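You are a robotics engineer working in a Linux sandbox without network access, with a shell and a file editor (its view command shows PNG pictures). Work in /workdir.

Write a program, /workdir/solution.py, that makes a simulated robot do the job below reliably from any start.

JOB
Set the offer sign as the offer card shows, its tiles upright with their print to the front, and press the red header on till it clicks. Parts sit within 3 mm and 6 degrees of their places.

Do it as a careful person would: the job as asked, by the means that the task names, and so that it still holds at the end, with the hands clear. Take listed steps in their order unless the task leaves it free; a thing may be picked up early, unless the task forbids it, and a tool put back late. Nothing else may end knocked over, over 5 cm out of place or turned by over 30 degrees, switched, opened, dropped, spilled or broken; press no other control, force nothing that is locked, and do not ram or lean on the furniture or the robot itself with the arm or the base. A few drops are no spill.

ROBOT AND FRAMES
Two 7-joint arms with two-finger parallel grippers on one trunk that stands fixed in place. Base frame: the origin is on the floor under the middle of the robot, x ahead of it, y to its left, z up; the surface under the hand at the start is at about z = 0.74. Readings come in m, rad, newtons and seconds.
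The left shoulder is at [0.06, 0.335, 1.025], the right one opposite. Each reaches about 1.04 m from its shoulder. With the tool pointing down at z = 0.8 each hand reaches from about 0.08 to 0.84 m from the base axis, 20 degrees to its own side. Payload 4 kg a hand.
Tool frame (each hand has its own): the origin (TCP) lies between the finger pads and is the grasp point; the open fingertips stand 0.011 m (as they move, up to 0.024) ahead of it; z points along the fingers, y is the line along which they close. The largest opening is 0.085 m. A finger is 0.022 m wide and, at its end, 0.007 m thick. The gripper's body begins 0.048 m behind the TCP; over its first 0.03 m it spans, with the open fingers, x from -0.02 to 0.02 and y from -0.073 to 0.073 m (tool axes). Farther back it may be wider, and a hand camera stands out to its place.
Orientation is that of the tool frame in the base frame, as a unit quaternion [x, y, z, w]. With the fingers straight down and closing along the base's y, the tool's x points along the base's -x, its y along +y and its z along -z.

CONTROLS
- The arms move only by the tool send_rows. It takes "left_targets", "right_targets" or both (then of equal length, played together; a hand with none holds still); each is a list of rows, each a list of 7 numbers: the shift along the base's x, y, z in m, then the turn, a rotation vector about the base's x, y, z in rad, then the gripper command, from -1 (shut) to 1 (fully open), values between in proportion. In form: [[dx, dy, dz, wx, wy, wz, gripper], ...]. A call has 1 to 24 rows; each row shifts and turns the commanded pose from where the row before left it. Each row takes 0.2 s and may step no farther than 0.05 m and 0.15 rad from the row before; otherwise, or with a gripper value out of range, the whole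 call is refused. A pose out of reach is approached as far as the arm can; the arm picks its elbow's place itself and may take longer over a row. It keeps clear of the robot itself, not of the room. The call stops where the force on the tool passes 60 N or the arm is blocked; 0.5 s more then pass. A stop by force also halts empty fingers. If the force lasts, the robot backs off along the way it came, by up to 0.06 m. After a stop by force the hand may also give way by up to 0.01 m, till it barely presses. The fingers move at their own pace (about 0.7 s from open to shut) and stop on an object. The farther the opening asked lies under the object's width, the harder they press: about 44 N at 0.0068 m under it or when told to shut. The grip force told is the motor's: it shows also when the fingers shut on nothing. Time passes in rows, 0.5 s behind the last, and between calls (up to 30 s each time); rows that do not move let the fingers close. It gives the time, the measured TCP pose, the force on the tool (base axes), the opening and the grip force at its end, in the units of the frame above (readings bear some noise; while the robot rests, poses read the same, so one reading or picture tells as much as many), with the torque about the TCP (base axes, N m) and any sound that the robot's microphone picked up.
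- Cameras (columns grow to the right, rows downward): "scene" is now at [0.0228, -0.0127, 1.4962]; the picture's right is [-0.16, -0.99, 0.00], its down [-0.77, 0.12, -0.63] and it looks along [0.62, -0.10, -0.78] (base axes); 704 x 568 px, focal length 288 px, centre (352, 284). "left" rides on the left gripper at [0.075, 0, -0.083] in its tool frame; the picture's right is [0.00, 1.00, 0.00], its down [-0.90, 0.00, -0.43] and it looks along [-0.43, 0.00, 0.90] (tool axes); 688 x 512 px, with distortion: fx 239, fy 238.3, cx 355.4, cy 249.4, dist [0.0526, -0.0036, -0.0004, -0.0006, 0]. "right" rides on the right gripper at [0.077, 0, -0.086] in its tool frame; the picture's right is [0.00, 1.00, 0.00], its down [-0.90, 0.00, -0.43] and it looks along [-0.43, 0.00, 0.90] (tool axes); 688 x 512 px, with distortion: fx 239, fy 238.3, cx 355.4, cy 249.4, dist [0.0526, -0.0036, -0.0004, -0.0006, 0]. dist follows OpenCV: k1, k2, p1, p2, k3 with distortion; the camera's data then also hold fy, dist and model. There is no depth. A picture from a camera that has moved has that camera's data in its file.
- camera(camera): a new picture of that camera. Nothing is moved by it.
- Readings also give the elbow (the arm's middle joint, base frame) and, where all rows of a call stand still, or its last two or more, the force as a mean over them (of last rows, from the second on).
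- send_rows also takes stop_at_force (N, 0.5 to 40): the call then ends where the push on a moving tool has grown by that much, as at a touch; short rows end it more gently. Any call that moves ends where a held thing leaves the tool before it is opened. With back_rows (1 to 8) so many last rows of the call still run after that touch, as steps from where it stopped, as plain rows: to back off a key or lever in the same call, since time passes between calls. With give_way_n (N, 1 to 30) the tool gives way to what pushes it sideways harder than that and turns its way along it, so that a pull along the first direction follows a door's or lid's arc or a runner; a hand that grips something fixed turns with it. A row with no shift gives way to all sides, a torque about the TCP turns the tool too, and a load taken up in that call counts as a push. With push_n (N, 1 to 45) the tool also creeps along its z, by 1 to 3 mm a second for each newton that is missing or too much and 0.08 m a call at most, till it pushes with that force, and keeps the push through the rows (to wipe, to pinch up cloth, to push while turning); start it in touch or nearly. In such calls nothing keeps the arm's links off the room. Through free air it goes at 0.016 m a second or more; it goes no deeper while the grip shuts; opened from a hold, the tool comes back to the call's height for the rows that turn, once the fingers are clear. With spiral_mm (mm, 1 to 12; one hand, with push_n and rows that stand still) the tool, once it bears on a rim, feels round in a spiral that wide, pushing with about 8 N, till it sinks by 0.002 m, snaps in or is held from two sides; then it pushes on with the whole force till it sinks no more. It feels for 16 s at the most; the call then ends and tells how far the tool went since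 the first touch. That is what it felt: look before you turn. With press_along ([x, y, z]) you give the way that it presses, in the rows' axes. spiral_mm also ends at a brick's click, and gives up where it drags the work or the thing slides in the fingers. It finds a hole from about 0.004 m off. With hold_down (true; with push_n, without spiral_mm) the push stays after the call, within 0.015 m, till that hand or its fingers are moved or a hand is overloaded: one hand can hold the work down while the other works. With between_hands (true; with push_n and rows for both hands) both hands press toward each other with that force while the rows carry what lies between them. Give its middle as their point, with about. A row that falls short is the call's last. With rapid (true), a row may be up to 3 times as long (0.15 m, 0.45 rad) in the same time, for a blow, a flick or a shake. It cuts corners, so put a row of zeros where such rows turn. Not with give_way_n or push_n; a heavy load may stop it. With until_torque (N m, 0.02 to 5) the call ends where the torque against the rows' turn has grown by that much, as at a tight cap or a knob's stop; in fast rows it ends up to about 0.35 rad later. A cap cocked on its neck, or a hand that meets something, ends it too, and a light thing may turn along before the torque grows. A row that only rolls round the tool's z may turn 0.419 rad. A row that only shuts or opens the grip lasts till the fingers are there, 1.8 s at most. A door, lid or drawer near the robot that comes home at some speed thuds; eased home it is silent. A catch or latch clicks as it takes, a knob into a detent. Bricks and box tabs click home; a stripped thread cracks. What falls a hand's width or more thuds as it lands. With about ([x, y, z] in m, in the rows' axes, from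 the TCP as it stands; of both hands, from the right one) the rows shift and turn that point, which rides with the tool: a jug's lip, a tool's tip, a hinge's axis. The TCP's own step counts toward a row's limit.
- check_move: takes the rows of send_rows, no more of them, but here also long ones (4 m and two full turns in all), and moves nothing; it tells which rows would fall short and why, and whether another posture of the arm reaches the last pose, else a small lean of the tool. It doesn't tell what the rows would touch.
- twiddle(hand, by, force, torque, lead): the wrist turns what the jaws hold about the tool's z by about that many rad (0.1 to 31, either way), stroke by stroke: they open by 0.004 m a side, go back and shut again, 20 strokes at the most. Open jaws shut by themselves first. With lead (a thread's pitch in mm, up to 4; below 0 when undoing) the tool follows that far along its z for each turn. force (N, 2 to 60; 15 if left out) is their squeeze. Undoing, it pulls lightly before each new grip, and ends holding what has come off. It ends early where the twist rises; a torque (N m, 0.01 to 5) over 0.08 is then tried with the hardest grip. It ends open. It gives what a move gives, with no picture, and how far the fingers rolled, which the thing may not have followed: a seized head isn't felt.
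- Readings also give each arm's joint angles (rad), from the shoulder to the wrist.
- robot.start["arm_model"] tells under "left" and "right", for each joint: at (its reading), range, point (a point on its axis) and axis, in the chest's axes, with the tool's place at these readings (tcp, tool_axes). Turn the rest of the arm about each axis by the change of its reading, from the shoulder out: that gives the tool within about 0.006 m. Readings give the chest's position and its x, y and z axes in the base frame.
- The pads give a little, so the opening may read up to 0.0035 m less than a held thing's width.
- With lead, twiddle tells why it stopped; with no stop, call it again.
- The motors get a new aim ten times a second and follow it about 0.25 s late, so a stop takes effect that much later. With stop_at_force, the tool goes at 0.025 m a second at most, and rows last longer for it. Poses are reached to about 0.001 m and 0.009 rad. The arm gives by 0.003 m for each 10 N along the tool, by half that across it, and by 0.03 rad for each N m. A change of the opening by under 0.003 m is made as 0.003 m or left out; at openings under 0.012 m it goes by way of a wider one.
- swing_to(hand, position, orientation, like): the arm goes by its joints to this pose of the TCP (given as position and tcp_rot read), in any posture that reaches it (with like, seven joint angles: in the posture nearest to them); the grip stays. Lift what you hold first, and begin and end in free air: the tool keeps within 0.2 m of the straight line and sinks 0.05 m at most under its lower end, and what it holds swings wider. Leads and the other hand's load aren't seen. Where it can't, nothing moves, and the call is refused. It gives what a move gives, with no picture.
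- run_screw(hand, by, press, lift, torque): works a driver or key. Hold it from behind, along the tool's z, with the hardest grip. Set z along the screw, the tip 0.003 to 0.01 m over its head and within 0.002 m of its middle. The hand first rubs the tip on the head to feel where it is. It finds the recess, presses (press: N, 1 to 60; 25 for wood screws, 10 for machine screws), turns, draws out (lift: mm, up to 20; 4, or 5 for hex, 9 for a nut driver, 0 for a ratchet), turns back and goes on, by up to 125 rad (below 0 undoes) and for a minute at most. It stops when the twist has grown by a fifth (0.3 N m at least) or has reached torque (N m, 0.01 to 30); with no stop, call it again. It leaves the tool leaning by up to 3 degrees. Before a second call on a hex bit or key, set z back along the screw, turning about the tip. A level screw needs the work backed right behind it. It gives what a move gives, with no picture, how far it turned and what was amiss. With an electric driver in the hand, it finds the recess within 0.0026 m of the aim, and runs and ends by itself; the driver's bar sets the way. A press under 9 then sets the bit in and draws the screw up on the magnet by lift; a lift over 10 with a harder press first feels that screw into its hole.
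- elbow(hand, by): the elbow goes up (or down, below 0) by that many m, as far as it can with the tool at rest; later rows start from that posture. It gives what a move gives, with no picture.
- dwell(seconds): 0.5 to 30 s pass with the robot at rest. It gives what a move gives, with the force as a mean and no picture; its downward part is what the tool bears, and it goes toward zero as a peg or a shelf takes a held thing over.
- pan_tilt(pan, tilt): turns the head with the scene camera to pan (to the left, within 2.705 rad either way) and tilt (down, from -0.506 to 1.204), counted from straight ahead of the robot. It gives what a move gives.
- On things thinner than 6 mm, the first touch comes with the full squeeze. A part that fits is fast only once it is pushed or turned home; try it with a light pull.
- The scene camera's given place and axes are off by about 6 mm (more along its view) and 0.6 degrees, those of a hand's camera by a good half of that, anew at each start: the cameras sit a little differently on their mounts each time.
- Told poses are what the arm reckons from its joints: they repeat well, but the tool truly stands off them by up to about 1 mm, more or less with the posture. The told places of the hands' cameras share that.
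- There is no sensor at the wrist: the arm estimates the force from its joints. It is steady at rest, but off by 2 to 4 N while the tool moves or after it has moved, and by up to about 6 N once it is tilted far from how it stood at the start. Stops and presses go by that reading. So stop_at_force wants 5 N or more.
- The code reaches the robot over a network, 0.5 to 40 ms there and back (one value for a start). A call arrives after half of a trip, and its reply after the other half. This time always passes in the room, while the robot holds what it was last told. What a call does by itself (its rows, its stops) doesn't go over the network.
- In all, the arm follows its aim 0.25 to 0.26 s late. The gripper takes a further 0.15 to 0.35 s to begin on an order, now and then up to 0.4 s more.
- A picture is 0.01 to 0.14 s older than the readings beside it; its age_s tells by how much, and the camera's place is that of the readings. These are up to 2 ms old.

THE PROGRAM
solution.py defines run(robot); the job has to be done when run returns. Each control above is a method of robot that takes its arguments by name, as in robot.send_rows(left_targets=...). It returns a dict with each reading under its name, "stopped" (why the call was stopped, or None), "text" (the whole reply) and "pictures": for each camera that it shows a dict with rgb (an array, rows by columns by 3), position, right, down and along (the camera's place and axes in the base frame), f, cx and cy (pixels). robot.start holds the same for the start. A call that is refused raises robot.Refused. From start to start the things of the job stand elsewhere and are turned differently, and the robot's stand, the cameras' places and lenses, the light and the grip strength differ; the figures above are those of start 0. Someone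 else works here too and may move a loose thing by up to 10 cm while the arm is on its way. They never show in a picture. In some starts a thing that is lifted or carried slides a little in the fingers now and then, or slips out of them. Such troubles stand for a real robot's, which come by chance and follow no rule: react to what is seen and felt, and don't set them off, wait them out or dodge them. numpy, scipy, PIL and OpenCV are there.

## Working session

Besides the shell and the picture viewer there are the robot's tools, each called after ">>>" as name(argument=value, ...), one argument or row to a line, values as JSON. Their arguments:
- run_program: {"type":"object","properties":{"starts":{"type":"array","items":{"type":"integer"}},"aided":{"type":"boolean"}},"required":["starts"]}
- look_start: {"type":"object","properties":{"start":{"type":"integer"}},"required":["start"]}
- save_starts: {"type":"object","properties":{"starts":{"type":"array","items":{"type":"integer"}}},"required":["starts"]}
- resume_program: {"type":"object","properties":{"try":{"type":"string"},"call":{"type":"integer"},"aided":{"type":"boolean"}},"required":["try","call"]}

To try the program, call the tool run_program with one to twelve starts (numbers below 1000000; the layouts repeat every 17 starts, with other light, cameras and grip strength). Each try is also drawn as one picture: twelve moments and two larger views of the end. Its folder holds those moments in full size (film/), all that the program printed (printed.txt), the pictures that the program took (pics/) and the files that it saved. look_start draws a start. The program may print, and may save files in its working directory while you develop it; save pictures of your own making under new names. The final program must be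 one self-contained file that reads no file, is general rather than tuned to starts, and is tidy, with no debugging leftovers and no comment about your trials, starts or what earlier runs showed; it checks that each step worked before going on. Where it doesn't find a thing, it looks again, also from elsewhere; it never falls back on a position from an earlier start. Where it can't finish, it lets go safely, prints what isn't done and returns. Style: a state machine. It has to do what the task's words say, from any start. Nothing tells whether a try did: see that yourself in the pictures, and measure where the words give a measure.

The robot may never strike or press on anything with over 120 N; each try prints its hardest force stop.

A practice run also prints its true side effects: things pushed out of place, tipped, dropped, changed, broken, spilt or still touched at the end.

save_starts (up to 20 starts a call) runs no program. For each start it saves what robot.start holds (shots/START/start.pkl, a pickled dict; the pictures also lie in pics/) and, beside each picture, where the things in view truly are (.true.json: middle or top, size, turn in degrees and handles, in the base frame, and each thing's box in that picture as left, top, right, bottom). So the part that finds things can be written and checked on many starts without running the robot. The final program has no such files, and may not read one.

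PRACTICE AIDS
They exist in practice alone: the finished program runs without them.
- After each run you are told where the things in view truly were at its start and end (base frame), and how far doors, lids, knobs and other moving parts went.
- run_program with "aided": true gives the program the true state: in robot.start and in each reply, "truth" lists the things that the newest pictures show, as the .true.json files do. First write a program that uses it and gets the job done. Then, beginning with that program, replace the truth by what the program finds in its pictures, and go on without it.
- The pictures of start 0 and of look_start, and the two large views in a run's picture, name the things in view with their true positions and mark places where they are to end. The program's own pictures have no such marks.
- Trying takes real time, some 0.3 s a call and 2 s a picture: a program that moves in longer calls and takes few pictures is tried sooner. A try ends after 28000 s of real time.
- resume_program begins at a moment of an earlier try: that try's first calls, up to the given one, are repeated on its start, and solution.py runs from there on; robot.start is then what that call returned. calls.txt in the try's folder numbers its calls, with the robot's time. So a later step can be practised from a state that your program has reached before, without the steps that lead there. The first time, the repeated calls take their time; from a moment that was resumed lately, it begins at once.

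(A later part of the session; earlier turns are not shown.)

View /workdir/pics/a.png

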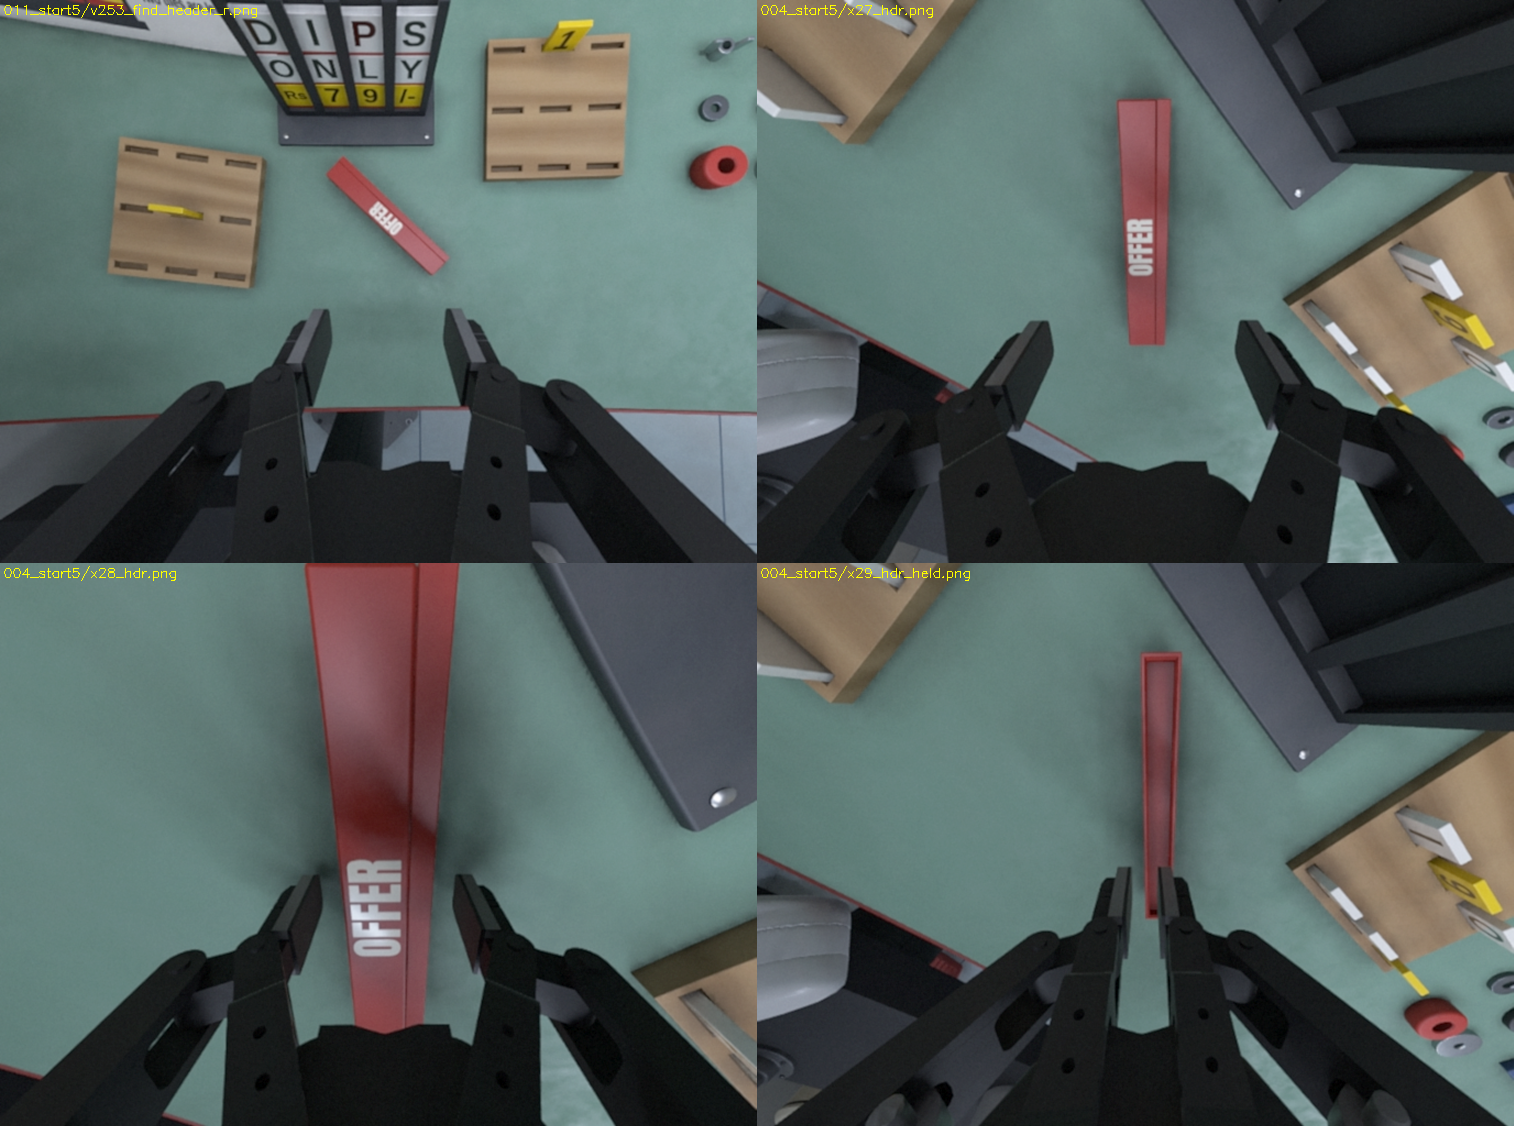

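```bash
cd /workdir && ls && ls dev src runs && wc -l src/* && cat src/p1.py
```

```text
dev
pics
runs
shots
solution.py
src
start0
dev:
ba.npy
ba.py
base.py
build.py
col.py
d1.py
d2.py
d3.py
d4.py
d5.py
d6.py
d7.py
d8.py
e1.py
e2.py
e3.py
fr_all.py
geo.py
grip.py
gripE.npy
hook.py
kin.py
ld.py
lib.py
sheet.py
sub.py
t1.py
tri.py

runs:
002_start6
003_start0
004_start5
005_start0
006_start0
006_start5
006_start6
007_start0
007_start5
008_start0
009_start0
010_start1
010_start2
010_start3
010_start4
011_start2
011_start4
011_start5
011_start6
011_start7
011_start9

src:
p1.py
p2.py
p3.py
p4.py
  283 src/p1.py
  212 src/p2.py
  189 src/p3.py
  344 src/p4.py
 1028 total
"""Sets the offer sign as the offer card shows and presses the red header on.

A pose is a 4 x 4 matrix in the base frame. A thing's own x points from its front to its back, its y to the
left as one faces its front, and its z up.
"""
import collections
import copy
import itertools
import math

import cv2
import numpy as np
from scipy import ndimage
from scipy.optimize import linear_sum_assignment
from scipy.spatial.transform import Rotation

TABLE = 0.74
HANDS = ("left", "right")


# ---------------------------------------------------------------- poses

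def placed(position, rotation=np.eye(3)):
    pose = np.eye(4)
    pose[:3, :3], pose[:3, 3] = rotation, position
    return pose


def shift(x=0.0, y=0.0, z=0.0):
    return placed((x, y, z))


def turn(axis, angle):
    i, j = {"x": (1, 2), "y": (2, 0), "z": (0, 1)}[axis]
    pose = np.eye(4)
    pose[i, i] = pose[j, j] = math.cos(angle)
    pose[j, i], pose[i, j] = math.sin(angle), -math.sin(angle)
    return pose


def stepped(steps):
    """The pose or poses of (shift, rotation vector)."""
    steps = np.asarray(steps, float)
    poses = np.zeros(steps.shape[:-1] + (4, 4))
    poses[..., :3, :3] = Rotation.from_rotvec(steps[..., 3:]).as_matrix()
    poses[..., :3, 3], poses[..., 3, 3] = steps[..., :3], 1
    return poses


def apply(pose, points):
    return points @ np.swapaxes(pose[..., :3, :3], -1, -2) + pose[..., None, :3, 3]


def heading(pose):
    return math.atan2(-pose[0, 1], pose[1, 1])


def apart(one, other):
    """The distance and the angle between two poses."""
    return (np.linalg.norm(one[:3, 3] - other[:3, 3]),
            Rotation.from_matrix(one[:3, :3].T @ other[:3, :3]).magnitude())


def grid(*axes):
    return np.stack(np.meshgrid(*axes, indexing="ij"), -1).reshape(-1, len(axes)).astype(float)


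def unit(vectors):
    return vectors / np.maximum(np.linalg.norm(vectors, axis=-1, keepdims=True), 1e-12)


def ramp(value, low, high):
    return np.clip((value - low) / (high - low), 0, 1)


inv = np.linalg.inv


# ---------------------------------------------------------------- pictures

class View:
    """A picture, its camera's pose, and how much each pixel looks like each of the job's materials."""

    def __init__(self, picture, pose, blocked=()):
        self.picture, self.pose = picture, pose
        self.image = picture["rgb"].astype(np.float32)
        self.free = np.pad(np.ones_like(self.image[4:-4, 4:-4, 0]), 4)
        for corners in blocked:
            hull = cv2.convexHull(np.clip(self.project(corners), -3000, 3000).astype(np.int32))
            cv2.fillConvexPoly(self.free, hull, 0)
        logs = np.log(cv2.GaussianBlur(self.image, (0, 0), 0.6) + 8)
        tone = np.dstack([logs[..., 0] - logs[..., 1], logs[..., 1] - logs[..., 2], logs.mean(2)])
        spots = self.project(grid(np.arange(0.3, 0.95, 0.02), np.arange(-0.6, 0.45, 0.02), [TABLE]))
        table = self.read(tone, spots[self.sees(spots)])
        red, yellow, light = np.moveaxis(tone - np.median(table[table[:, 0] <= np.median(table[:, 0])], 0), 2, 0)
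        plain = ramp(red, 0.08, 0.2) * ramp(red, 0.8, 0.6) * ramp(light, -0.9, -0.55)
        self.like = {
            "dark": ramp(light, -0.1, -0.7) * ramp(red, 0.8, 0.55) * ramp(yellow, 0.6, 0.3),
            "black": ramp(light, -0.3, -1.1) * ramp(red, 0.9, 0.7),
            "red": ramp(red, 0.5, 0.85),
            "wood": plain * ramp(yellow, 0.0, 0.12),
            "white": plain * ramp(yellow, 0.14, 0.02) * ramp(light, -0.7, -0.35),
            "yellow": ramp(yellow, 0.4, 0.7) * ramp(red, 1.0, 0.8),
        }

    @staticmethod
    def told(picture):
        """Where the robot says that the picture's camera is."""
        axes = np.column_stack([picture["right"], picture["down"], picture["along"]])
        return placed(picture["position"], Rotation.from_matrix(axes).as_matrix())

    @staticmethod
    def read(layer, pixels):
        """A layer's values at pixels, which come as a list or as a table."""
        shape = pixels.shape[:-1] + layer.shape[2:]
        if not pixels.size:
            return np.zeros(shape)
        table = np.clip(pixels, -9, 9999).reshape(len(pixels), -1, 2).astype(np.float32)
        return cv2.remap(layer, table, None, cv2.INTER_LINEAR, borderMode=cv2.BORDER_REPLICATE).reshape(shape)

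    def unblocked(self):
        """The same view with no part of it taken as hidden by the gripper."""
        view = copy.copy(self)
        view.free = np.pad(np.ones_like(self.free)[4:-4, 4:-4], 4)
        return view

    def project(self, points):
        seen = (points - self.pose[:3, 3]) @ self.pose[:3, :3]
        depth = np.maximum(seen[..., 2], 1e-3)
        x, y = seen[..., 0] / depth, seen[..., 1] / depth
        k1, k2, p1, p2, k3 = self.picture.get("dist", [0] * 5)
        r = np.minimum(x * x + y * y, 6)
        gain = 1 + r * (k1 + r * (k2 + r * k3))
        x, y = x * gain + 2 * p1 * x * y + p2 * (r + 2 * x * x), y * gain + p1 * (r + 2 * y * y) + 2 * p2 * x * y
        lens = self.picture
        return np.stack([lens["f"] * x + lens["cx"], lens.get("fy", lens["f"]) * y + lens["cy"]], -1)

    def rays(self, pixels):
        """The directions, in the base frame, in which pixels look."""
        lens = self.picture
        matrix = np.array([[lens["f"], 0, lens["cx"]], [0, lens.get("fy", lens["f"]), lens["cy"]], [0, 0, 1]])
        flat = cv2.undistortPoints(np.reshape(pixels, (-1, 1, 2)).astype(float), matrix,
                                   np.array(lens.get("dist", [0] * 5), float))[:, 0]
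        return np.column_stack([flat, np.ones(len(flat))]) @ self.pose[:3, :3].T

    def sees(self, pixels):
        return self.read(self.free, pixels) > 0.99

    def ending(self, material, inner, outer):
        """How clearly a material ends between inner and outer pixels; "any" is whatever isn't black."""
        if material != "any":
            return self.read(self.like[material], inner) - self.read(self.like[material], outer)
        jump = np.linalg.norm(self.read(self.image, inner) - self.read(self.image, outer), axis=-1)
        return np.sqrt(ramp(jump, 5, 120)) * ramp(self.read(self.like["black"], inner), 1.0, 0.6)

    def edges(self, pixels, normals, material, reach):
        """For each pixel, how far along its normal the material ends, and how clearly."""
        offsets = np.arange(-reach - 2, reach + 2.01, 0.25)
        lines = pixels[:, None] + offsets[:, None] * normals[:, None]
        aside = normals[:, None, ::-1] * [-1, 1]
        colour = np.mean([self.read(self.image, lines + k * aside) for k in (-1, 0, 1)], 0)
        slope = np.linalg.norm(ndimage.gaussian_filter1d(colour, 2.5, axis=1, order=1), axis=2)
        ends = ramp(self.ending(material, lines[:, :-16], lines[:, 16:]), 0.05, 0.4)
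        before, here, after = slope[:, 7:-9], slope[:, 8:-8], slope[:, 9:-7]
        clear = (here >= before) * (here > after) * ramp(here, 0.3, 1.5) * ends
        offsets = offsets[8:-8]
        best = np.argmax(clear * np.sqrt(here) * np.exp(-(offsets / reach) ** 2), 1)
        pick = np.arange(len(pixels)), best
        between = (before - after)[pick] / np.minimum((before - 2 * here + after)[pick], -1e-6)
        return offsets[best] + 0.125 * np.clip(between, -1, 1), clear[pick]


# ---------------------------------------------------------------- shapes, and fitting them to pictures

class Outline:
    """Edges that stand out against the background from wherever they are seen, the material to their right."""

    def __init__(self, edges):
        self.edges = np.array(edges, float)

    def samples(self, view, pose):
        """Points along the outline and the way it runs there, in the shape's own axes."""
        ends = view.project(apply(pose, self.edges.reshape(-1, 3))).reshape(-1, 2, 2)
        counts = np.clip(np.linalg.norm(ends[:, 1] - ends[:, 0], axis=1) / 3, 0, 40).astype(int)
        shares = np.concatenate([(np.arange(count) + 1) / (count + 1) for count in counts])
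        first, last = np.repeat(self.edges, counts, 0).transpose(1, 0, 2)
        return first + shares[:, None] * (last - first), unit(last - first)


class Solid(Outline):
    """Boxes, each given by its spans along x, y and z."""

    def __init__(self, *boxes):
        self.boxes = np.sort(np.array(boxes, float), 2)
        self.corners = np.array([grid(*box) for box in self.boxes])
        pairs = [(a, a + bit) for a in range(8) for bit in (1, 2, 4) if not a & bit]
        super().__init__(self.corners[:, pairs].reshape(-1, 2, 3))

    def pierced(self, eye, points):
        way = (points - eye)[:, None, :, None] + 1e-12
        depths = (self.boxes - eye[:, None]) / way
        return (depths.min(3).max(2) < depths.max(3).min(2)).any(1)

    def samples(self, view, pose):
        points, along = super().samples(view, pose)
        eye = (inv(pose) @ view.pose)[:3, 3]
        aside = 5e-5 * unit(np.cross(along, points - eye))
        left, right = self.pierced(eye, points + aside), self.pierced(eye, points - aside)
        return points[left != right], np.where(left[:, None], -along, along)[left != right]


def traced(view, shape, pose):
    """The seen part of a shape's outline: its points, their pixels and the outward normals there."""
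    points, along = shape.samples(view, pose)
    pixels = view.project(apply(pose, points))
    normals = unit(view.project(apply(pose, points + 1e-4 * along)) - pixels)[:, ::-1] * [1, -1]
    seen = view.sees(pixels)
    return points[seen], pixels[seen], normals[seen]


def probes(view, shape, pose, margin):
    """Pairs of points that lie so many pixels inside and outside a shape's outline."""
    points, along = shape.samples(view, pose)
    sight = points - (inv(pose) @ view.pose)[:3, 3]
    aside = unit(np.cross(along, sight)) * np.linalg.norm(sight, axis=1, keepdims=True) * margin / view.picture["f"]
    return np.array([points - aside, points + aside])[:, ::max(1, len(points) // 70)]


def contrast(view, material, pairs, poses):
    """For each pose, how much more the inner probes look like the material than the outer ones."""
    scores = []
    for some in np.array_split(poses, 1 + len(poses) // 2000):
        inner, outer = (view.project(apply(some, points)) for points in pairs)
        seen = view.sees(inner) & view.sees(outer)
        scores.append((view.ending(material, inner, outer) * seen).sum(1) / np.maximum(seen.sum(1), 0.7 * pairs.shape[1]))
    return np.concatenate(scores)


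def hunt(view, shape, material, pose, spread, margins=(6, 4, 2.5, 1.5), trials=2500):
    """The pose, within about the given spread along and about the shape's axes, at which it stands out best."""
    chance, spread = np.random.default_rng(0), np.array(spread, float)
    steps = chance.uniform(-1, 1, (trials, 6)) * spread
    best = np.zeros(6)
    for margin in margins:
        pairs = probes(view, shape, pose @ stepped(best), margin)
        if not pairs.size:
            break
        steps = steps[np.argsort(-contrast(view, material, pairs, pose @ stepped(steps)))[:20]]
        best = steps[0]
        scatter = 0.5 * steps.std(0) + 0.02 * spread
        steps = np.vstack([steps, (steps + chance.normal(size=(trials // 70, 20, 6)) * scatter).reshape(-1, 6)])
        steps = np.clip(steps, -spread, spread)
    return pose @ stepped(best)


def fit(views, shape, material, pose, slack, start=None, reaches=(4, 2.5, 1.5)):
    """Moves a shape, expected within the slack of a pose, onto its outline in pictures.

    Gives the pose and the share of the outline that was found there."""
    slack, change = np.array(slack, float) + 1e-7, inv(pose) @ (pose if start is None else start)
    step = np.r_[change[:3, 3], Rotation.from_matrix(change[:3, :3]).as_rotvec()] / slack
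    for reach in reaches:
        marks = []
        for view in views:
            points, pixels, normals = traced(view, shape, pose @ stepped(step * slack))
            if len(points) >= 12:
                offsets, weights = view.edges(pixels, normals, material, reach)
                marks.append((view, points, pixels + offsets[:, None] * normals, normals, weights))
        if not marks:
            return pose, 0.0
        weights = np.concatenate([mark[4] for mark in marks])

        def misses(step):
            trial = pose @ stepped(step * slack)
            return np.concatenate([((view.project(apply(trial, points)) - found) * normals).sum(1)
                                   for view, points, found, normals, _ in marks])

        for _ in range(6):
            miss = misses(step)
            slopes = np.array([misses(step + 0.01 * axis) - miss for axis in np.eye(6)]) / 0.01
            trust = 2 * weights / (1 + (3 * miss / reach) ** 2)
            step = step - np.linalg.solve(slopes * trust @ slopes.T + np.eye(6), slopes @ (trust * miss) + step)
    return pose @ stepped(step * slack), float(np.mean((weights > 0.2) & (np.abs(misses(step)) < 1)))
```

```bash
cd /workdir && cat src/p2.py
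```

```text
# ---------------------------------------------------------------- the things of the job

TILE_SIZE = np.array([0.008, 0.044, 0.046])
HEADER_SIZE = np.array([0.026, 0.220, 0.038])
HEADER_SKIRT = 0.008
FRAME_TOP, FRAME_SILL, FRAME_PITCH = 0.1745, 0.022, 0.0511
ROWS, COLUMNS = 3, 4

TILE = Solid([(-0.004, 0.004), (-0.0216, 0.0216), (-0.023, 0.023)])
STANDING_TILE = Solid([(-0.004, 0.004), (-0.0216, 0.0216), (-0.0135, 0.023)])
HEADER = Solid(np.outer(HEADER_SIZE, (-0.5, 0.5)))
STAND = Solid([(-0.0995, 0.0995), (-0.0995, 0.0995), (0, 0.016)])
STAND_SLOTS = [shift(x, y, 0.029) for x in (-0.085, 0, 0.085) for y in (0.07, 0, -0.07)]
FRAME = Solid(
    [(-0.0503, 0.0503), (-0.1198, 0.1198), (0, 0.0063)],
    [(0.0047, 0.0089), (-0.1056, 0.1056), (0, FRAME_TOP)],
    *([(-0.0083, 0.0089), (side * 0.1012, side * 0.1056), (0, FRAME_TOP)] for side in (-1, 1)),
    *([(-0.0083, -0.0054), (side * 0.0955, side * 0.1056), (0, FRAME_TOP)] for side in (-1, 1)),
    *([(-0.0083, 0.0089), (y - 0.0018, y + 0.0018), (0, FRAME_TOP)] for y in (-FRAME_PITCH, 0, FRAME_PITCH)),
    *([(-0.0083, -0.0054), (y - 0.0072, y + 0.0072), (0, FRAME_TOP)] for y in (-FRAME_PITCH, 0, FRAME_PITCH)))


def on_table(x, y, angle=0.0):
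    return shift(x, y, TABLE) @ turn("z", angle)


def levelled(pose):
    return shift(*pose[:3, 3]) @ turn("z", heading(pose))


def place_in_frame(row, column):
    """The middle of a tile in the frame's axes; row 0 is the bottom one, column 0 the left one."""
    return shift(-0.0003, ((COLUMNS - 1) / 2 - column) * FRAME_PITCH, FRAME_SILL + (row + 0.5) * TILE_SIZE[2])


def sweep(view, shape, material, middle, spread, count=1):
    """The places on the table, within a spread (x, y, turn) of a middle, where a shape stands out best."""
    spans = [np.arange(-reach, reach + step / 2, step) for reach, step in zip(spread, (0.015, 0.015, 0.13))]
    poses = stepped(grid(spans[0] + middle[0, 3], spans[1] + middle[1, 3], [TABLE], [0], [0], spans[2] + heading(middle)))
    margin = 0.013 * view.picture["f"] / np.linalg.norm(view.pose[:3, 3] - middle[:3, 3])
    scores = contrast(view, material, probes(view, shape, middle, margin), poses)
    found = []
    while len(found) < count and scores.max() > 0.3:
        best = poses[scores.argmax()]
        found.append(hunt(view, shape, material, best, (0.02, 0.02, 0, 0, 0, 0.13), (margin, margin / 2, 1.5)))
        scores[np.linalg.norm(poses[:, :2, 3] - best[:2, 3], axis=1) < 0.19] = 0
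    return found


def measure(view, shape, material, guess, spread=0.0):
    """The exact pose of a thing that rests within a spread of a guess, or None if the picture doesn't show it there."""
    if spread:
        guess = hunt(view, shape, material, guess, np.r_[spread, spread, 0, 0, 0, 4 * spread])
    pose, share = fit([view], shape, material, guess, (0.005, 0.005, 0.0015, 0.005, 0.005, 0.03))
    return pose if share > 0.45 else None


def find_standing_tile(view, expected):
    """The exact pose of a tile that stands in its slot about where it is expected, or None."""
    pose, share = fit([view], STANDING_TILE, "any", expected, (0.002, 0.002, 0.0005, 0.003, 0.003, 0.01), reaches=(5, 3, 2, 1.5))
    return pose if share > 0.4 else None


def find_held_tile(view, expected):
    """The exact pose of a tile that is held by its side edges and may have slid between the fingers, or None."""
    view = view.unblocked()
    pose, share = fit([view], TILE, "any", expected, (0.0015, 0.0003, 0.001, 0.004, 0.02, 0.004), reaches=(3, 2, 1.5))
    if share < 0.6:
        start = hunt(view, TILE, "any", expected, (0.012, 0.001, 0.012, 0, 0.3, 0), (2, 1.5, 1.5, 1), 7000)
        pose, share = fit([view], TILE, "any", expected, (0.005, 0.0003, 0.005, 0.004, 0.1, 0.004), start, (2, 1.5))
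    return pose if share > 0.5 else None


def shows_tile(view, pose, colour):
    """Whether the face of a tile of a colour is to be seen at a pose."""
    face = grid([-TILE_SIZE[0] / 2], np.linspace(-0.013, 0.013, 9), np.linspace(-0.016, 0.016, 9))
    return view.read(view.like[colour], view.project(apply(pose, face))).mean() > 0.3


def measure_header(view, bar):
    """The header's exact pose, upright or on its side, where a red bar lies; or None."""
    fits = []
    for roll, height in ((0, HEADER_SIZE[2] / 2), (math.pi / 2, HEADER_SIZE[0] / 2)):
        guess = on_table(*bar[:2, 3], heading(bar)) @ shift(z=height)
        shape = Solid(np.outer(np.abs(turn("y", roll)[:3, :3]) @ HEADER_SIZE, (-0.5, 0.5)))
        guess = hunt(view, shape, "red", guess, (0.015, 0.015, 0, 0, 0, 0.06))
        pose, share = fit([view], shape, "red", guess, (0.005, 0.005, 0.0007, 0.005, 0.005, 0.03))
        fits.append((share, levelled(pose) @ turn("y", roll)))
    share, pose = max(fits, key=lambda found: found[0])
    return pose if share > 0.6 else None


def patches(view, material, height, middle, reach):
    """The patches of a material as seen from above, were they at that height: (pose, length, width) of each."""
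    step = 0.002
    xs, ys = (middle[axis, 3] + np.arange(-reach[axis], reach[axis], step) for axis in (0, 1))
    pixels = view.project(grid(xs, ys, [height]).reshape(len(xs), len(ys), 3))
    mask = (view.read(view.like[material], pixels) > 0.5) & view.sees(pixels)
    labels, count = ndimage.label(ndimage.binary_closing(mask, iterations=2))
    found = []
    for label in range(1, count + 1):
        cells = np.argwhere(labels == label)
        if len(cells) > 60:
            centre, sides, angle = cv2.minAreaRect((cells * step + (xs[0], ys[0])).astype(np.float32))
            across = math.radians(angle + 90 * (sides[0] > sides[1]))
            across = (across + math.pi / 2) % math.pi - math.pi / 2
            found.append((shift(*centre, height) @ turn("z", across), max(sides), min(sides)))
    return found


def find_bars(view, middle, reach):
    """Where red bars of the header's size lie, the nearest to the middle first."""
    bars = [pose for pose, length, width in patches(view, "red", TABLE + 0.02, middle, reach)
            if 0.19 < length < 0.28 and 0.02 < width < 0.075]
    return sorted(bars, key=lambda pose: apart(pose, middle)[0])


# ---------------------------------------------------------------- reading prints

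class Print:
    """The colour of a tile's face and the ink on it, at about a pixel to the millimetre."""

    def __init__(self, pixels, colour, inside=True):
        green = pixels[..., 1] + 1
        ink = inside * (1 - green / ndimage.grey_closing(green, 13))
        self.colour, self.inked = colour, ink.max() > 0.25
        self.ink = ramp(ink, 0.2 * ink.max(), 0.85 * ink.max() + 1e-6).astype(np.float32)

    def likeness(self, other):
        """From 0 to 1: how well the two prints cover each other at the best size and shift."""
        if not (self.inked and other.inked) or self.colour != other.colour:
            return 0.0
        field, best = unit(np.pad(other.ink, 18).ravel()).reshape(np.add(other.ink.shape, 36)), 0.0
        for size, stretch in itertools.product(np.arange(0.8, 1.21, 0.05), (0.8, 0.87, 0.94, 1.0, 1.08)):
            ink = cv2.resize(self.ink, None, fx=size * stretch, fy=size)
            best = max(best, cv2.matchTemplate(field, ink, cv2.TM_CCORR).max() / np.linalg.norm(ink))
        return float(best)


def upright_sheet(x, ys, zs):
    """Points of an upright plane, laid out as the rows and columns of a picture."""
    return grid([x], ys, zs).reshape(len(ys), len(zs), 3).transpose(1, 0, 2)


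def read_tile(view, pose):
    face = upright_sheet(-TILE_SIZE[0] / 2, np.arange(0.018, -0.0181, -0.001), np.arange(0.02, -0.0141, -0.001))
    pixels = view.project(apply(pose, face))
    colours = view.read(view.image, pixels)
    colours /= np.percentile(colours, 85, axis=1, keepdims=True) / 200 + 1e-3
    return Print(colours, "yellow" if view.read(view.like["yellow"], pixels).mean() > 0.3 else "white")


def read_stand(view, stand):
    """What each slot of a stand shows. The tiles that stand out best tell where they all are in this picture."""
    slots, offsets = [stand @ slot for slot in STAND_SLOTS], []
    for slot, colour in itertools.product(slots, ("white", "yellow")):
        start = hunt(view, STANDING_TILE, colour, slot, (0.01, 0.01, 0, 0, 0, 0.02), (3, 2, 1.5), 500)
        pose, share = fit([view], STANDING_TILE, colour, slot, (0.01, 0.01, 0.0005, 0.005, 0.005, 0.02), start, (2.5, 1.5))
        if share > 0.4:
            offsets.append(pose[:3, 3] - slot[:3, 3])
    offset = shift(*np.median(offsets, 0)) if offsets else shift()
    return [read_tile(view, offset @ slot) for slot in slots]


def read_card(view, middle):
    """The prints of the sign drawn on a card that stands near a point, by (row, column), or None."""
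    x, y, z = middle - view.pose[:3, 3]
    facing = shift(*middle) @ turn("z", math.atan2(y, x)) @ turn("y", math.atan2(-z, math.hypot(x, y)))
    pixels = view.project(apply(facing, upright_sheet(0, np.arange(0.4, -0.4, -0.001), np.arange(0.3, -0.3, -0.001))))
    colours, yellow = view.read(view.image, pixels), view.read(view.like["yellow"], pixels)
    green = colours[..., 1] * view.sees(pixels)
    for level in (0.7, 0.8, 0.6):
        labels, _ = ndimage.label(ndimage.binary_opening(green > level * ndimage.maximum_filter(green, 21), iterations=1))
        cells = []
        for label, box in enumerate(ndimage.find_objects(labels), 1):
            mask = labels[box] == label
            if 22 < min(mask.shape) and max(mask.shape) < 100:
                hull = cv2.convexHull(np.argwhere(mask)[:, ::-1].astype(np.int32))
                inside = cv2.fillConvexPoly(np.zeros(mask.shape, np.uint8), hull, 1) > 0
                if inside.mean() > 0.55 and mask.sum() < 0.97 * inside.sum():
                    cells.append((np.argwhere(inside).mean(0)[::-1] + (box[1].start, box[0].start), box, inside))
        usual = np.median([inside.sum() for _, _, inside in cells] or [0])
        cells = [cell for cell in cells if cell[2].sum() > 0.4 * usual]
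        for seed in cells if len(cells) >= ROWS * COLUMNS else ():
            near = sorted(cells, key=lambda cell: np.linalg.norm(cell[0] - seed[0]))[:ROWS * COLUMNS]
            prints = read_cells(near, colours, yellow)
            if prints:
                return prints
    return None


def read_cells(cells, colours, yellow):
    """The prints of bright cells by (row, column), or None unless they stand in the sign's rows and columns."""
    cells = sorted(cells, key=lambda cell: -cell[0][1])
    cells = [cell for row in range(ROWS)
             for cell in sorted(cells[row * COLUMNS:(row + 1) * COLUMNS], key=lambda cell: cell[0][0])]
    places = list(itertools.product(range(ROWS), range(COLUMNS)))
    lattice, centres = np.array(places, float)[:, ::-1] * (1, -1), np.array([cell[0] for cell in cells])
    warp = cv2.findHomography(lattice, centres)[0]
    if warp is None or np.abs(cv2.perspectiveTransform(lattice[None], warp)[0] - centres).max() > 5:
        return None
    prints = {}
    for place, spot, (_, box, inside) in zip(places, lattice, cells):
        square = grid(np.linspace(-0.5, 0.5, 48), np.linspace(-0.5, 0.5, 48))[:, ::-1] + spot
        pixels = cv2.perspectiveTransform(square[None], warp).reshape(48, 48, 2)
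        core = np.zeros(yellow.shape, np.float32)
        core[box] = ndimage.binary_erosion(inside, iterations=3)
        colour = "yellow" if yellow[box][inside].mean() > 0.3 else "white"
        prints[place] = Print(View.read(colours, pixels), colour, View.read(core, pixels) > 0.5)
    return prints
```

```bash
cd /workdir && cat src/p3.py
```

```text
# ---------------------------------------------------------------- the arms

FULL_GAP = 0.085
CLEAR_HEIGHT = TABLE + 0.25
UPRIGHT = turn("x", math.pi)
SHOULDERS = {"left": np.array([0.06, 0.33, 1.025]), "right": np.array([0.06, -0.33, 1.025])}
JOINT_SIGNS = {"left": np.array([-1, 1, 1, 1, 1, 1, 1]), "right": np.array([1, 1, -1, 1, -1, 1, -1])}
JOINT_LIMITS = np.array([3.05, 2.2, 3.05, 2.53, 3.05, 2.04, 3.05])
UPPER_ARM, FOREARM, WRIST_TO_TOOL = 0.4208, 0.3144, 0.3095

# The edges of one open finger and half the palm that the hand's camera sees against the room, in tool axes.
FINGER_EDGES = np.array([
    [(12.2, -72.1, -49.2), (12.3, -73.2, -40.2)], [(7.5, -67.8, -33.8), (7.1, -63.1, -31.7)],
    [(7.5, -55.3, -22.3), (7.6, -55.2, -10.5)], [(11.0, -50.3, 7.3), (11.0, -43.9, 8.1)],
    [(9.6, -42.53, 11.15), (-3.4, -42.53, 11.6)], [(-10.95, -42.52, 4.4), (-10.8, -42.44, -28.0)],
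    [(9.5, -15.4, -50.0), (9.7, -15.4, -48.5)], [(9.95, -15.2, -47.87), (10.05, -9.0, -47.92)],
    [(9.9, -8.0, -47.8), (9.8, -1.9, -49.4)]]) / 1000
GRIPPER_EDGES = np.vstack([FINGER_EDGES, FINGER_EDGES[:, ::-1] * (1, -1, 1)])


def leaning(tilt):
    """The tool pointing down and by so many degrees ahead, its camera on the far side."""
    return turn("y", -math.radians(tilt)) @ UPRIGHT


def raised(pose, by):
    return shift(z=by) @ pose


def lifted(tool):
    return raised(tool, max(0, CLEAR_HEIGHT - tool[2, 3]))


def withdrawn(tool):
    return shift(min(0, 0.56 - tool[0, 3]), 0, max(0, CLEAR_HEIGHT + 0.06 - tool[2, 3])) @ tool


def gripper_bulk(gap):
    """The corners, in tool axes, of the palm, the fingers and their links at an opening."""
    half, advance = gap / 2, 0.013 * (1 - (gap / FULL_GAP) ** 2)
    parts = [grid((-0.03, 0.012), (-0.04, 0.04), (-0.09, -0.047))]
    for side in (-1, 1):
        joints = [(half, advance - 0.036), (half + 0.01, advance - 0.023), (half + 0.034, advance - 0.031),
                  (0.078, -0.085), (0.002, -0.075)]
        parts.append(np.array([(x, side * y, z) for x in (-0.012, 0.017) for y, z in joints]))
        parts.append(grid((-0.012, 0.012), (side * (half - 0.001), side * (half + 0.014)), (advance - 0.035, advance + 0.013)))
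    return parts


def posture(hand, tools, now=None):
    """Joint angles at the first of some tool poses from which the arm passes the others at ease, and their cost.

    The elbow is to stay up, and the left one inside its shoulder's line, where no wall can be."""
    tools = np.reshape(tools, (-1, 4, 4))
    ways = grid(np.radians(np.arange(-48, 49, 8)), (1, -1))
    tools, (swivel, sign) = np.repeat(tools, len(ways), 0), np.tile(ways, (len(tools), 1)).T
    wrist = tools[:, :3, 3] - WRIST_TO_TOOL * tools[:, :3, 2] - SHOULDERS[hand]
    span = np.linalg.norm(wrist, axis=1)
    if span.min() < 0.26 or span.max() > 0.725:
        return None, math.inf
    side = unit(np.cross((0, 0, 1), wrist))
    outward = np.cross(unit(wrist), side).T * np.cos(swivel) + side.T * np.sin(swivel)
    along = (UPPER_ARM ** 2 - FOREARM ** 2 + span ** 2) / (2 * span)
    elbow = (along * unit(wrist).T + np.sqrt(UPPER_ARM ** 2 - along ** 2) * outward).T
    axes, angles = Rotation.identity(), []
    for link in (elbow, wrist - elbow):
        x, y, z = axes.inv().apply(unit(link)).T
        angles += [np.arctan2(y, x), np.arccos(np.clip(z, -1, 1))]
        axes = axes * Rotation.from_euler("ZY", np.column_stack(angles[-2:]))
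    rest = (axes.inv().as_matrix() @ (tools @ turn("z", math.pi))[:, :3, :3]).transpose(1, 2, 0)
    angles += [np.arctan2(sign * rest[1, 2], sign * rest[0, 2]), sign * np.arccos(np.clip(rest[2, 2], -1, 1)),
               np.arctan2(sign * rest[2, 1], -sign * rest[2, 0])]
    joints = JOINT_SIGNS[hand] * np.column_stack(angles)
    costs = (swivel ** 2 + 4 * np.maximum(0, 0.4 - np.abs(joints[:, 5])) + 0.03 * (joints[:, 4] ** 2 + joints[:, 6] ** 2)
             + 10 * np.maximum(0, np.abs(joints) - JOINT_LIMITS + 0.25).sum(1) + 40 * np.maximum(0, span - 0.68)
             + (30 * np.maximum(0, elbow[:, 1] - 0.01) if hand == "left" else 5 * np.maximum(0, -elbow[:, 1] - 0.1)))
    joints = joints.reshape(-1, len(ways), 7)
    costs = costs.reshape(-1, len(ways)).sum(0) + 10 * (np.abs(np.diff(joints, axis=0)) > math.pi).sum((0, 2))
    if now is not None:
        costs += 0.15 * np.abs(joints[0] - now).max(1)
    return joints[0, costs.argmin()], costs.min()


class Arm:
    """One arm with its gripper and camera."""

    def __init__(self, robot, hand):
        self.robot, self.hand, self.reply = robot, hand, robot.start
        self.aim, self.opening, self.clicked = self.tool, FULL_GAP, False
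        self.mount = inv(self.tool) @ View.told(robot.start["pictures"][hand])

    def __getitem__(self, reading):
        return np.array(self.reply[f"{self.hand}_{reading}"])

    @property
    def tool(self):
        return placed(self["position"], Rotation.from_quat(self["tcp_rot"]).as_matrix())

    def note(self, reply):
        self.reply = reply
        self.clicked |= any(sound in str(reply.get("heard", "")) for sound in ("click", "snap"))

    def calibrate(self, picture):
        """Finds how the camera truly sits from the open gripper's outline in a picture; tells whether it did."""
        view = View(picture, View.told(picture))
        view.pose = np.eye(4)
        outline = Outline(apply(inv(self.mount), GRIPPER_EDGES))
        seen = hunt(view, outline, "black", np.eye(4), (0.008, 0.008, 0.014, 0.004, 0.004, 0.01), (8, 5, 3, 2))
        seen, share = fit([view], outline, "black", np.eye(4), (0.0025, 0.0025, 0.005, 0.004, 0.004, 0.004), seen, (5, 3, 2, 1.5))
        if share > 0.55:
            self.mount = self.mount @ inv(seen)
        return share > 0.55

    def look(self):
        picture = self.robot.camera(camera=self.hand)["pictures"][self.hand]
        return View(picture, self.tool @ self.mount, [apply(self.tool, part) for part in gripper_bulk(self["finger_gap"])])

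    def move(self, *goals, pace=0.04, rest=0, opening=None, **options):
        """Goes straight through poses, by so much a row; tells whether nothing stopped it."""
        self.opening = self.opening if opening is None else opening
        grip, rows = 2 * self.opening / FULL_GAP - 1, []
        for goal in goals:
            way = np.r_[goal[:3, 3] - self.aim[:3, 3], Rotation.from_matrix(goal[:3, :3] @ self.aim[:3, :3].T).as_rotvec()]
            count = max(1, math.ceil(np.linalg.norm(way[:3]) / pace), math.ceil(np.linalg.norm(way[3:]) / 0.11))
            rows += [(way / count).tolist() + [grip]] * count
            self.aim = goal
        rows += [[0.0] * 6 + [grip]] * rest
        for first in range(0, len(rows), 24):
            self.note(self.robot.send_rows(**{f"{self.hand}_targets": rows[first:first + 24]}, **options))
            if self.reply["stopped"]:
                break
        if self.reply["stopped"] or apart(self.aim, self.tool)[0] > 0.006:
            self.aim = self.tool
            return False
        return True

    def push(self, depth):
        """Aims lower by a depth, even if the tool can't follow."""
        row = [0, 0, -depth, 0, 0, 0, 2 * self.opening / FULL_GAP - 1]
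        self.note(self.robot.send_rows(**{f"{self.hand}_targets": [row]}))
        self.aim = self.tool if self.reply["stopped"] else raised(self.aim, -depth)

    def grip(self, opening):
        """Sets the fingers and gives the opening at which they came to rest."""
        self.move(opening=opening, rest=1)
        return float(self["finger_gap"])

    def swing(self, tool, joints):
        try:
            self.note(self.robot.swing_to(hand=self.hand, position=tool[:3, 3].tolist(), like=joints.tolist(),
                                          orientation=Rotation.from_matrix(tool[:3, :3]).as_quat().tolist()))
            self.aim = self.tool if self.reply["stopped"] else tool
        except self.robot.Refused:
            self.move(tool)

    def travel(self, goal, *onward):
        """Goes up, across and down to a pose, in a posture that suits the onward poses; tells whether it got there.

        As a wide swing of the joints strays from the straight line, it is made high up and near the robot."""
        here, there = lifted(self.aim), lifted(goal)
        joints = posture(self.hand, [there, goal, *onward], self["joint angles"])[0]
        if joints is None or np.abs(joints - self["joint angles"]).max() > 1.5:
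            here, there = withdrawn(here), withdrawn(there)
            joints = posture(self.hand, [there, goal, *onward], self["joint angles"])[0]
        if apart(self.aim, here)[0] > 0.005:
            self.move(lifted(self.aim), here)
        if joints is not None:
            self.swing(there, joints)
        return self.move(there, lifted(goal), goal)

    def carry(self, goal):
        """Goes up, across and down to a pose in straight lines; tells whether nothing stopped it."""
        return self.move(lifted(self.aim), lifted(goal), goal)

    def vantage(self, eye, points):
        """The handiest tool pose that has the camera at an eye point and points in view, clear of the fingers."""
        ahead, best = points.mean(0) - eye, (math.inf, None)
        for tilt, spin in itertools.product(range(0, 61, 10), range(0, 360, 45)):
            tool = turn("z", math.atan2(ahead[1], ahead[0])) @ leaning(tilt) @ turn("z", math.radians(spin))
            tool[:3, 3] = eye - (tool @ self.mount)[:3, 3]
            seen = apply(inv(tool @ self.mount), points)
            right, down = (seen[:, :2] / np.maximum(seen[:, 2:], 1e-3)).T
            hidden = max(0, np.abs(right).max() - 1.2, down.max() - 0.08, -down.min() - 0.9)
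            if hidden < 0.3:
                cost = 20 * hidden + posture(self.hand, [lifted(tool), tool], self["joint angles"])[1]
                best = min(best, (cost, tool), key=lambda choice: choice[0])
        return best[1]
```

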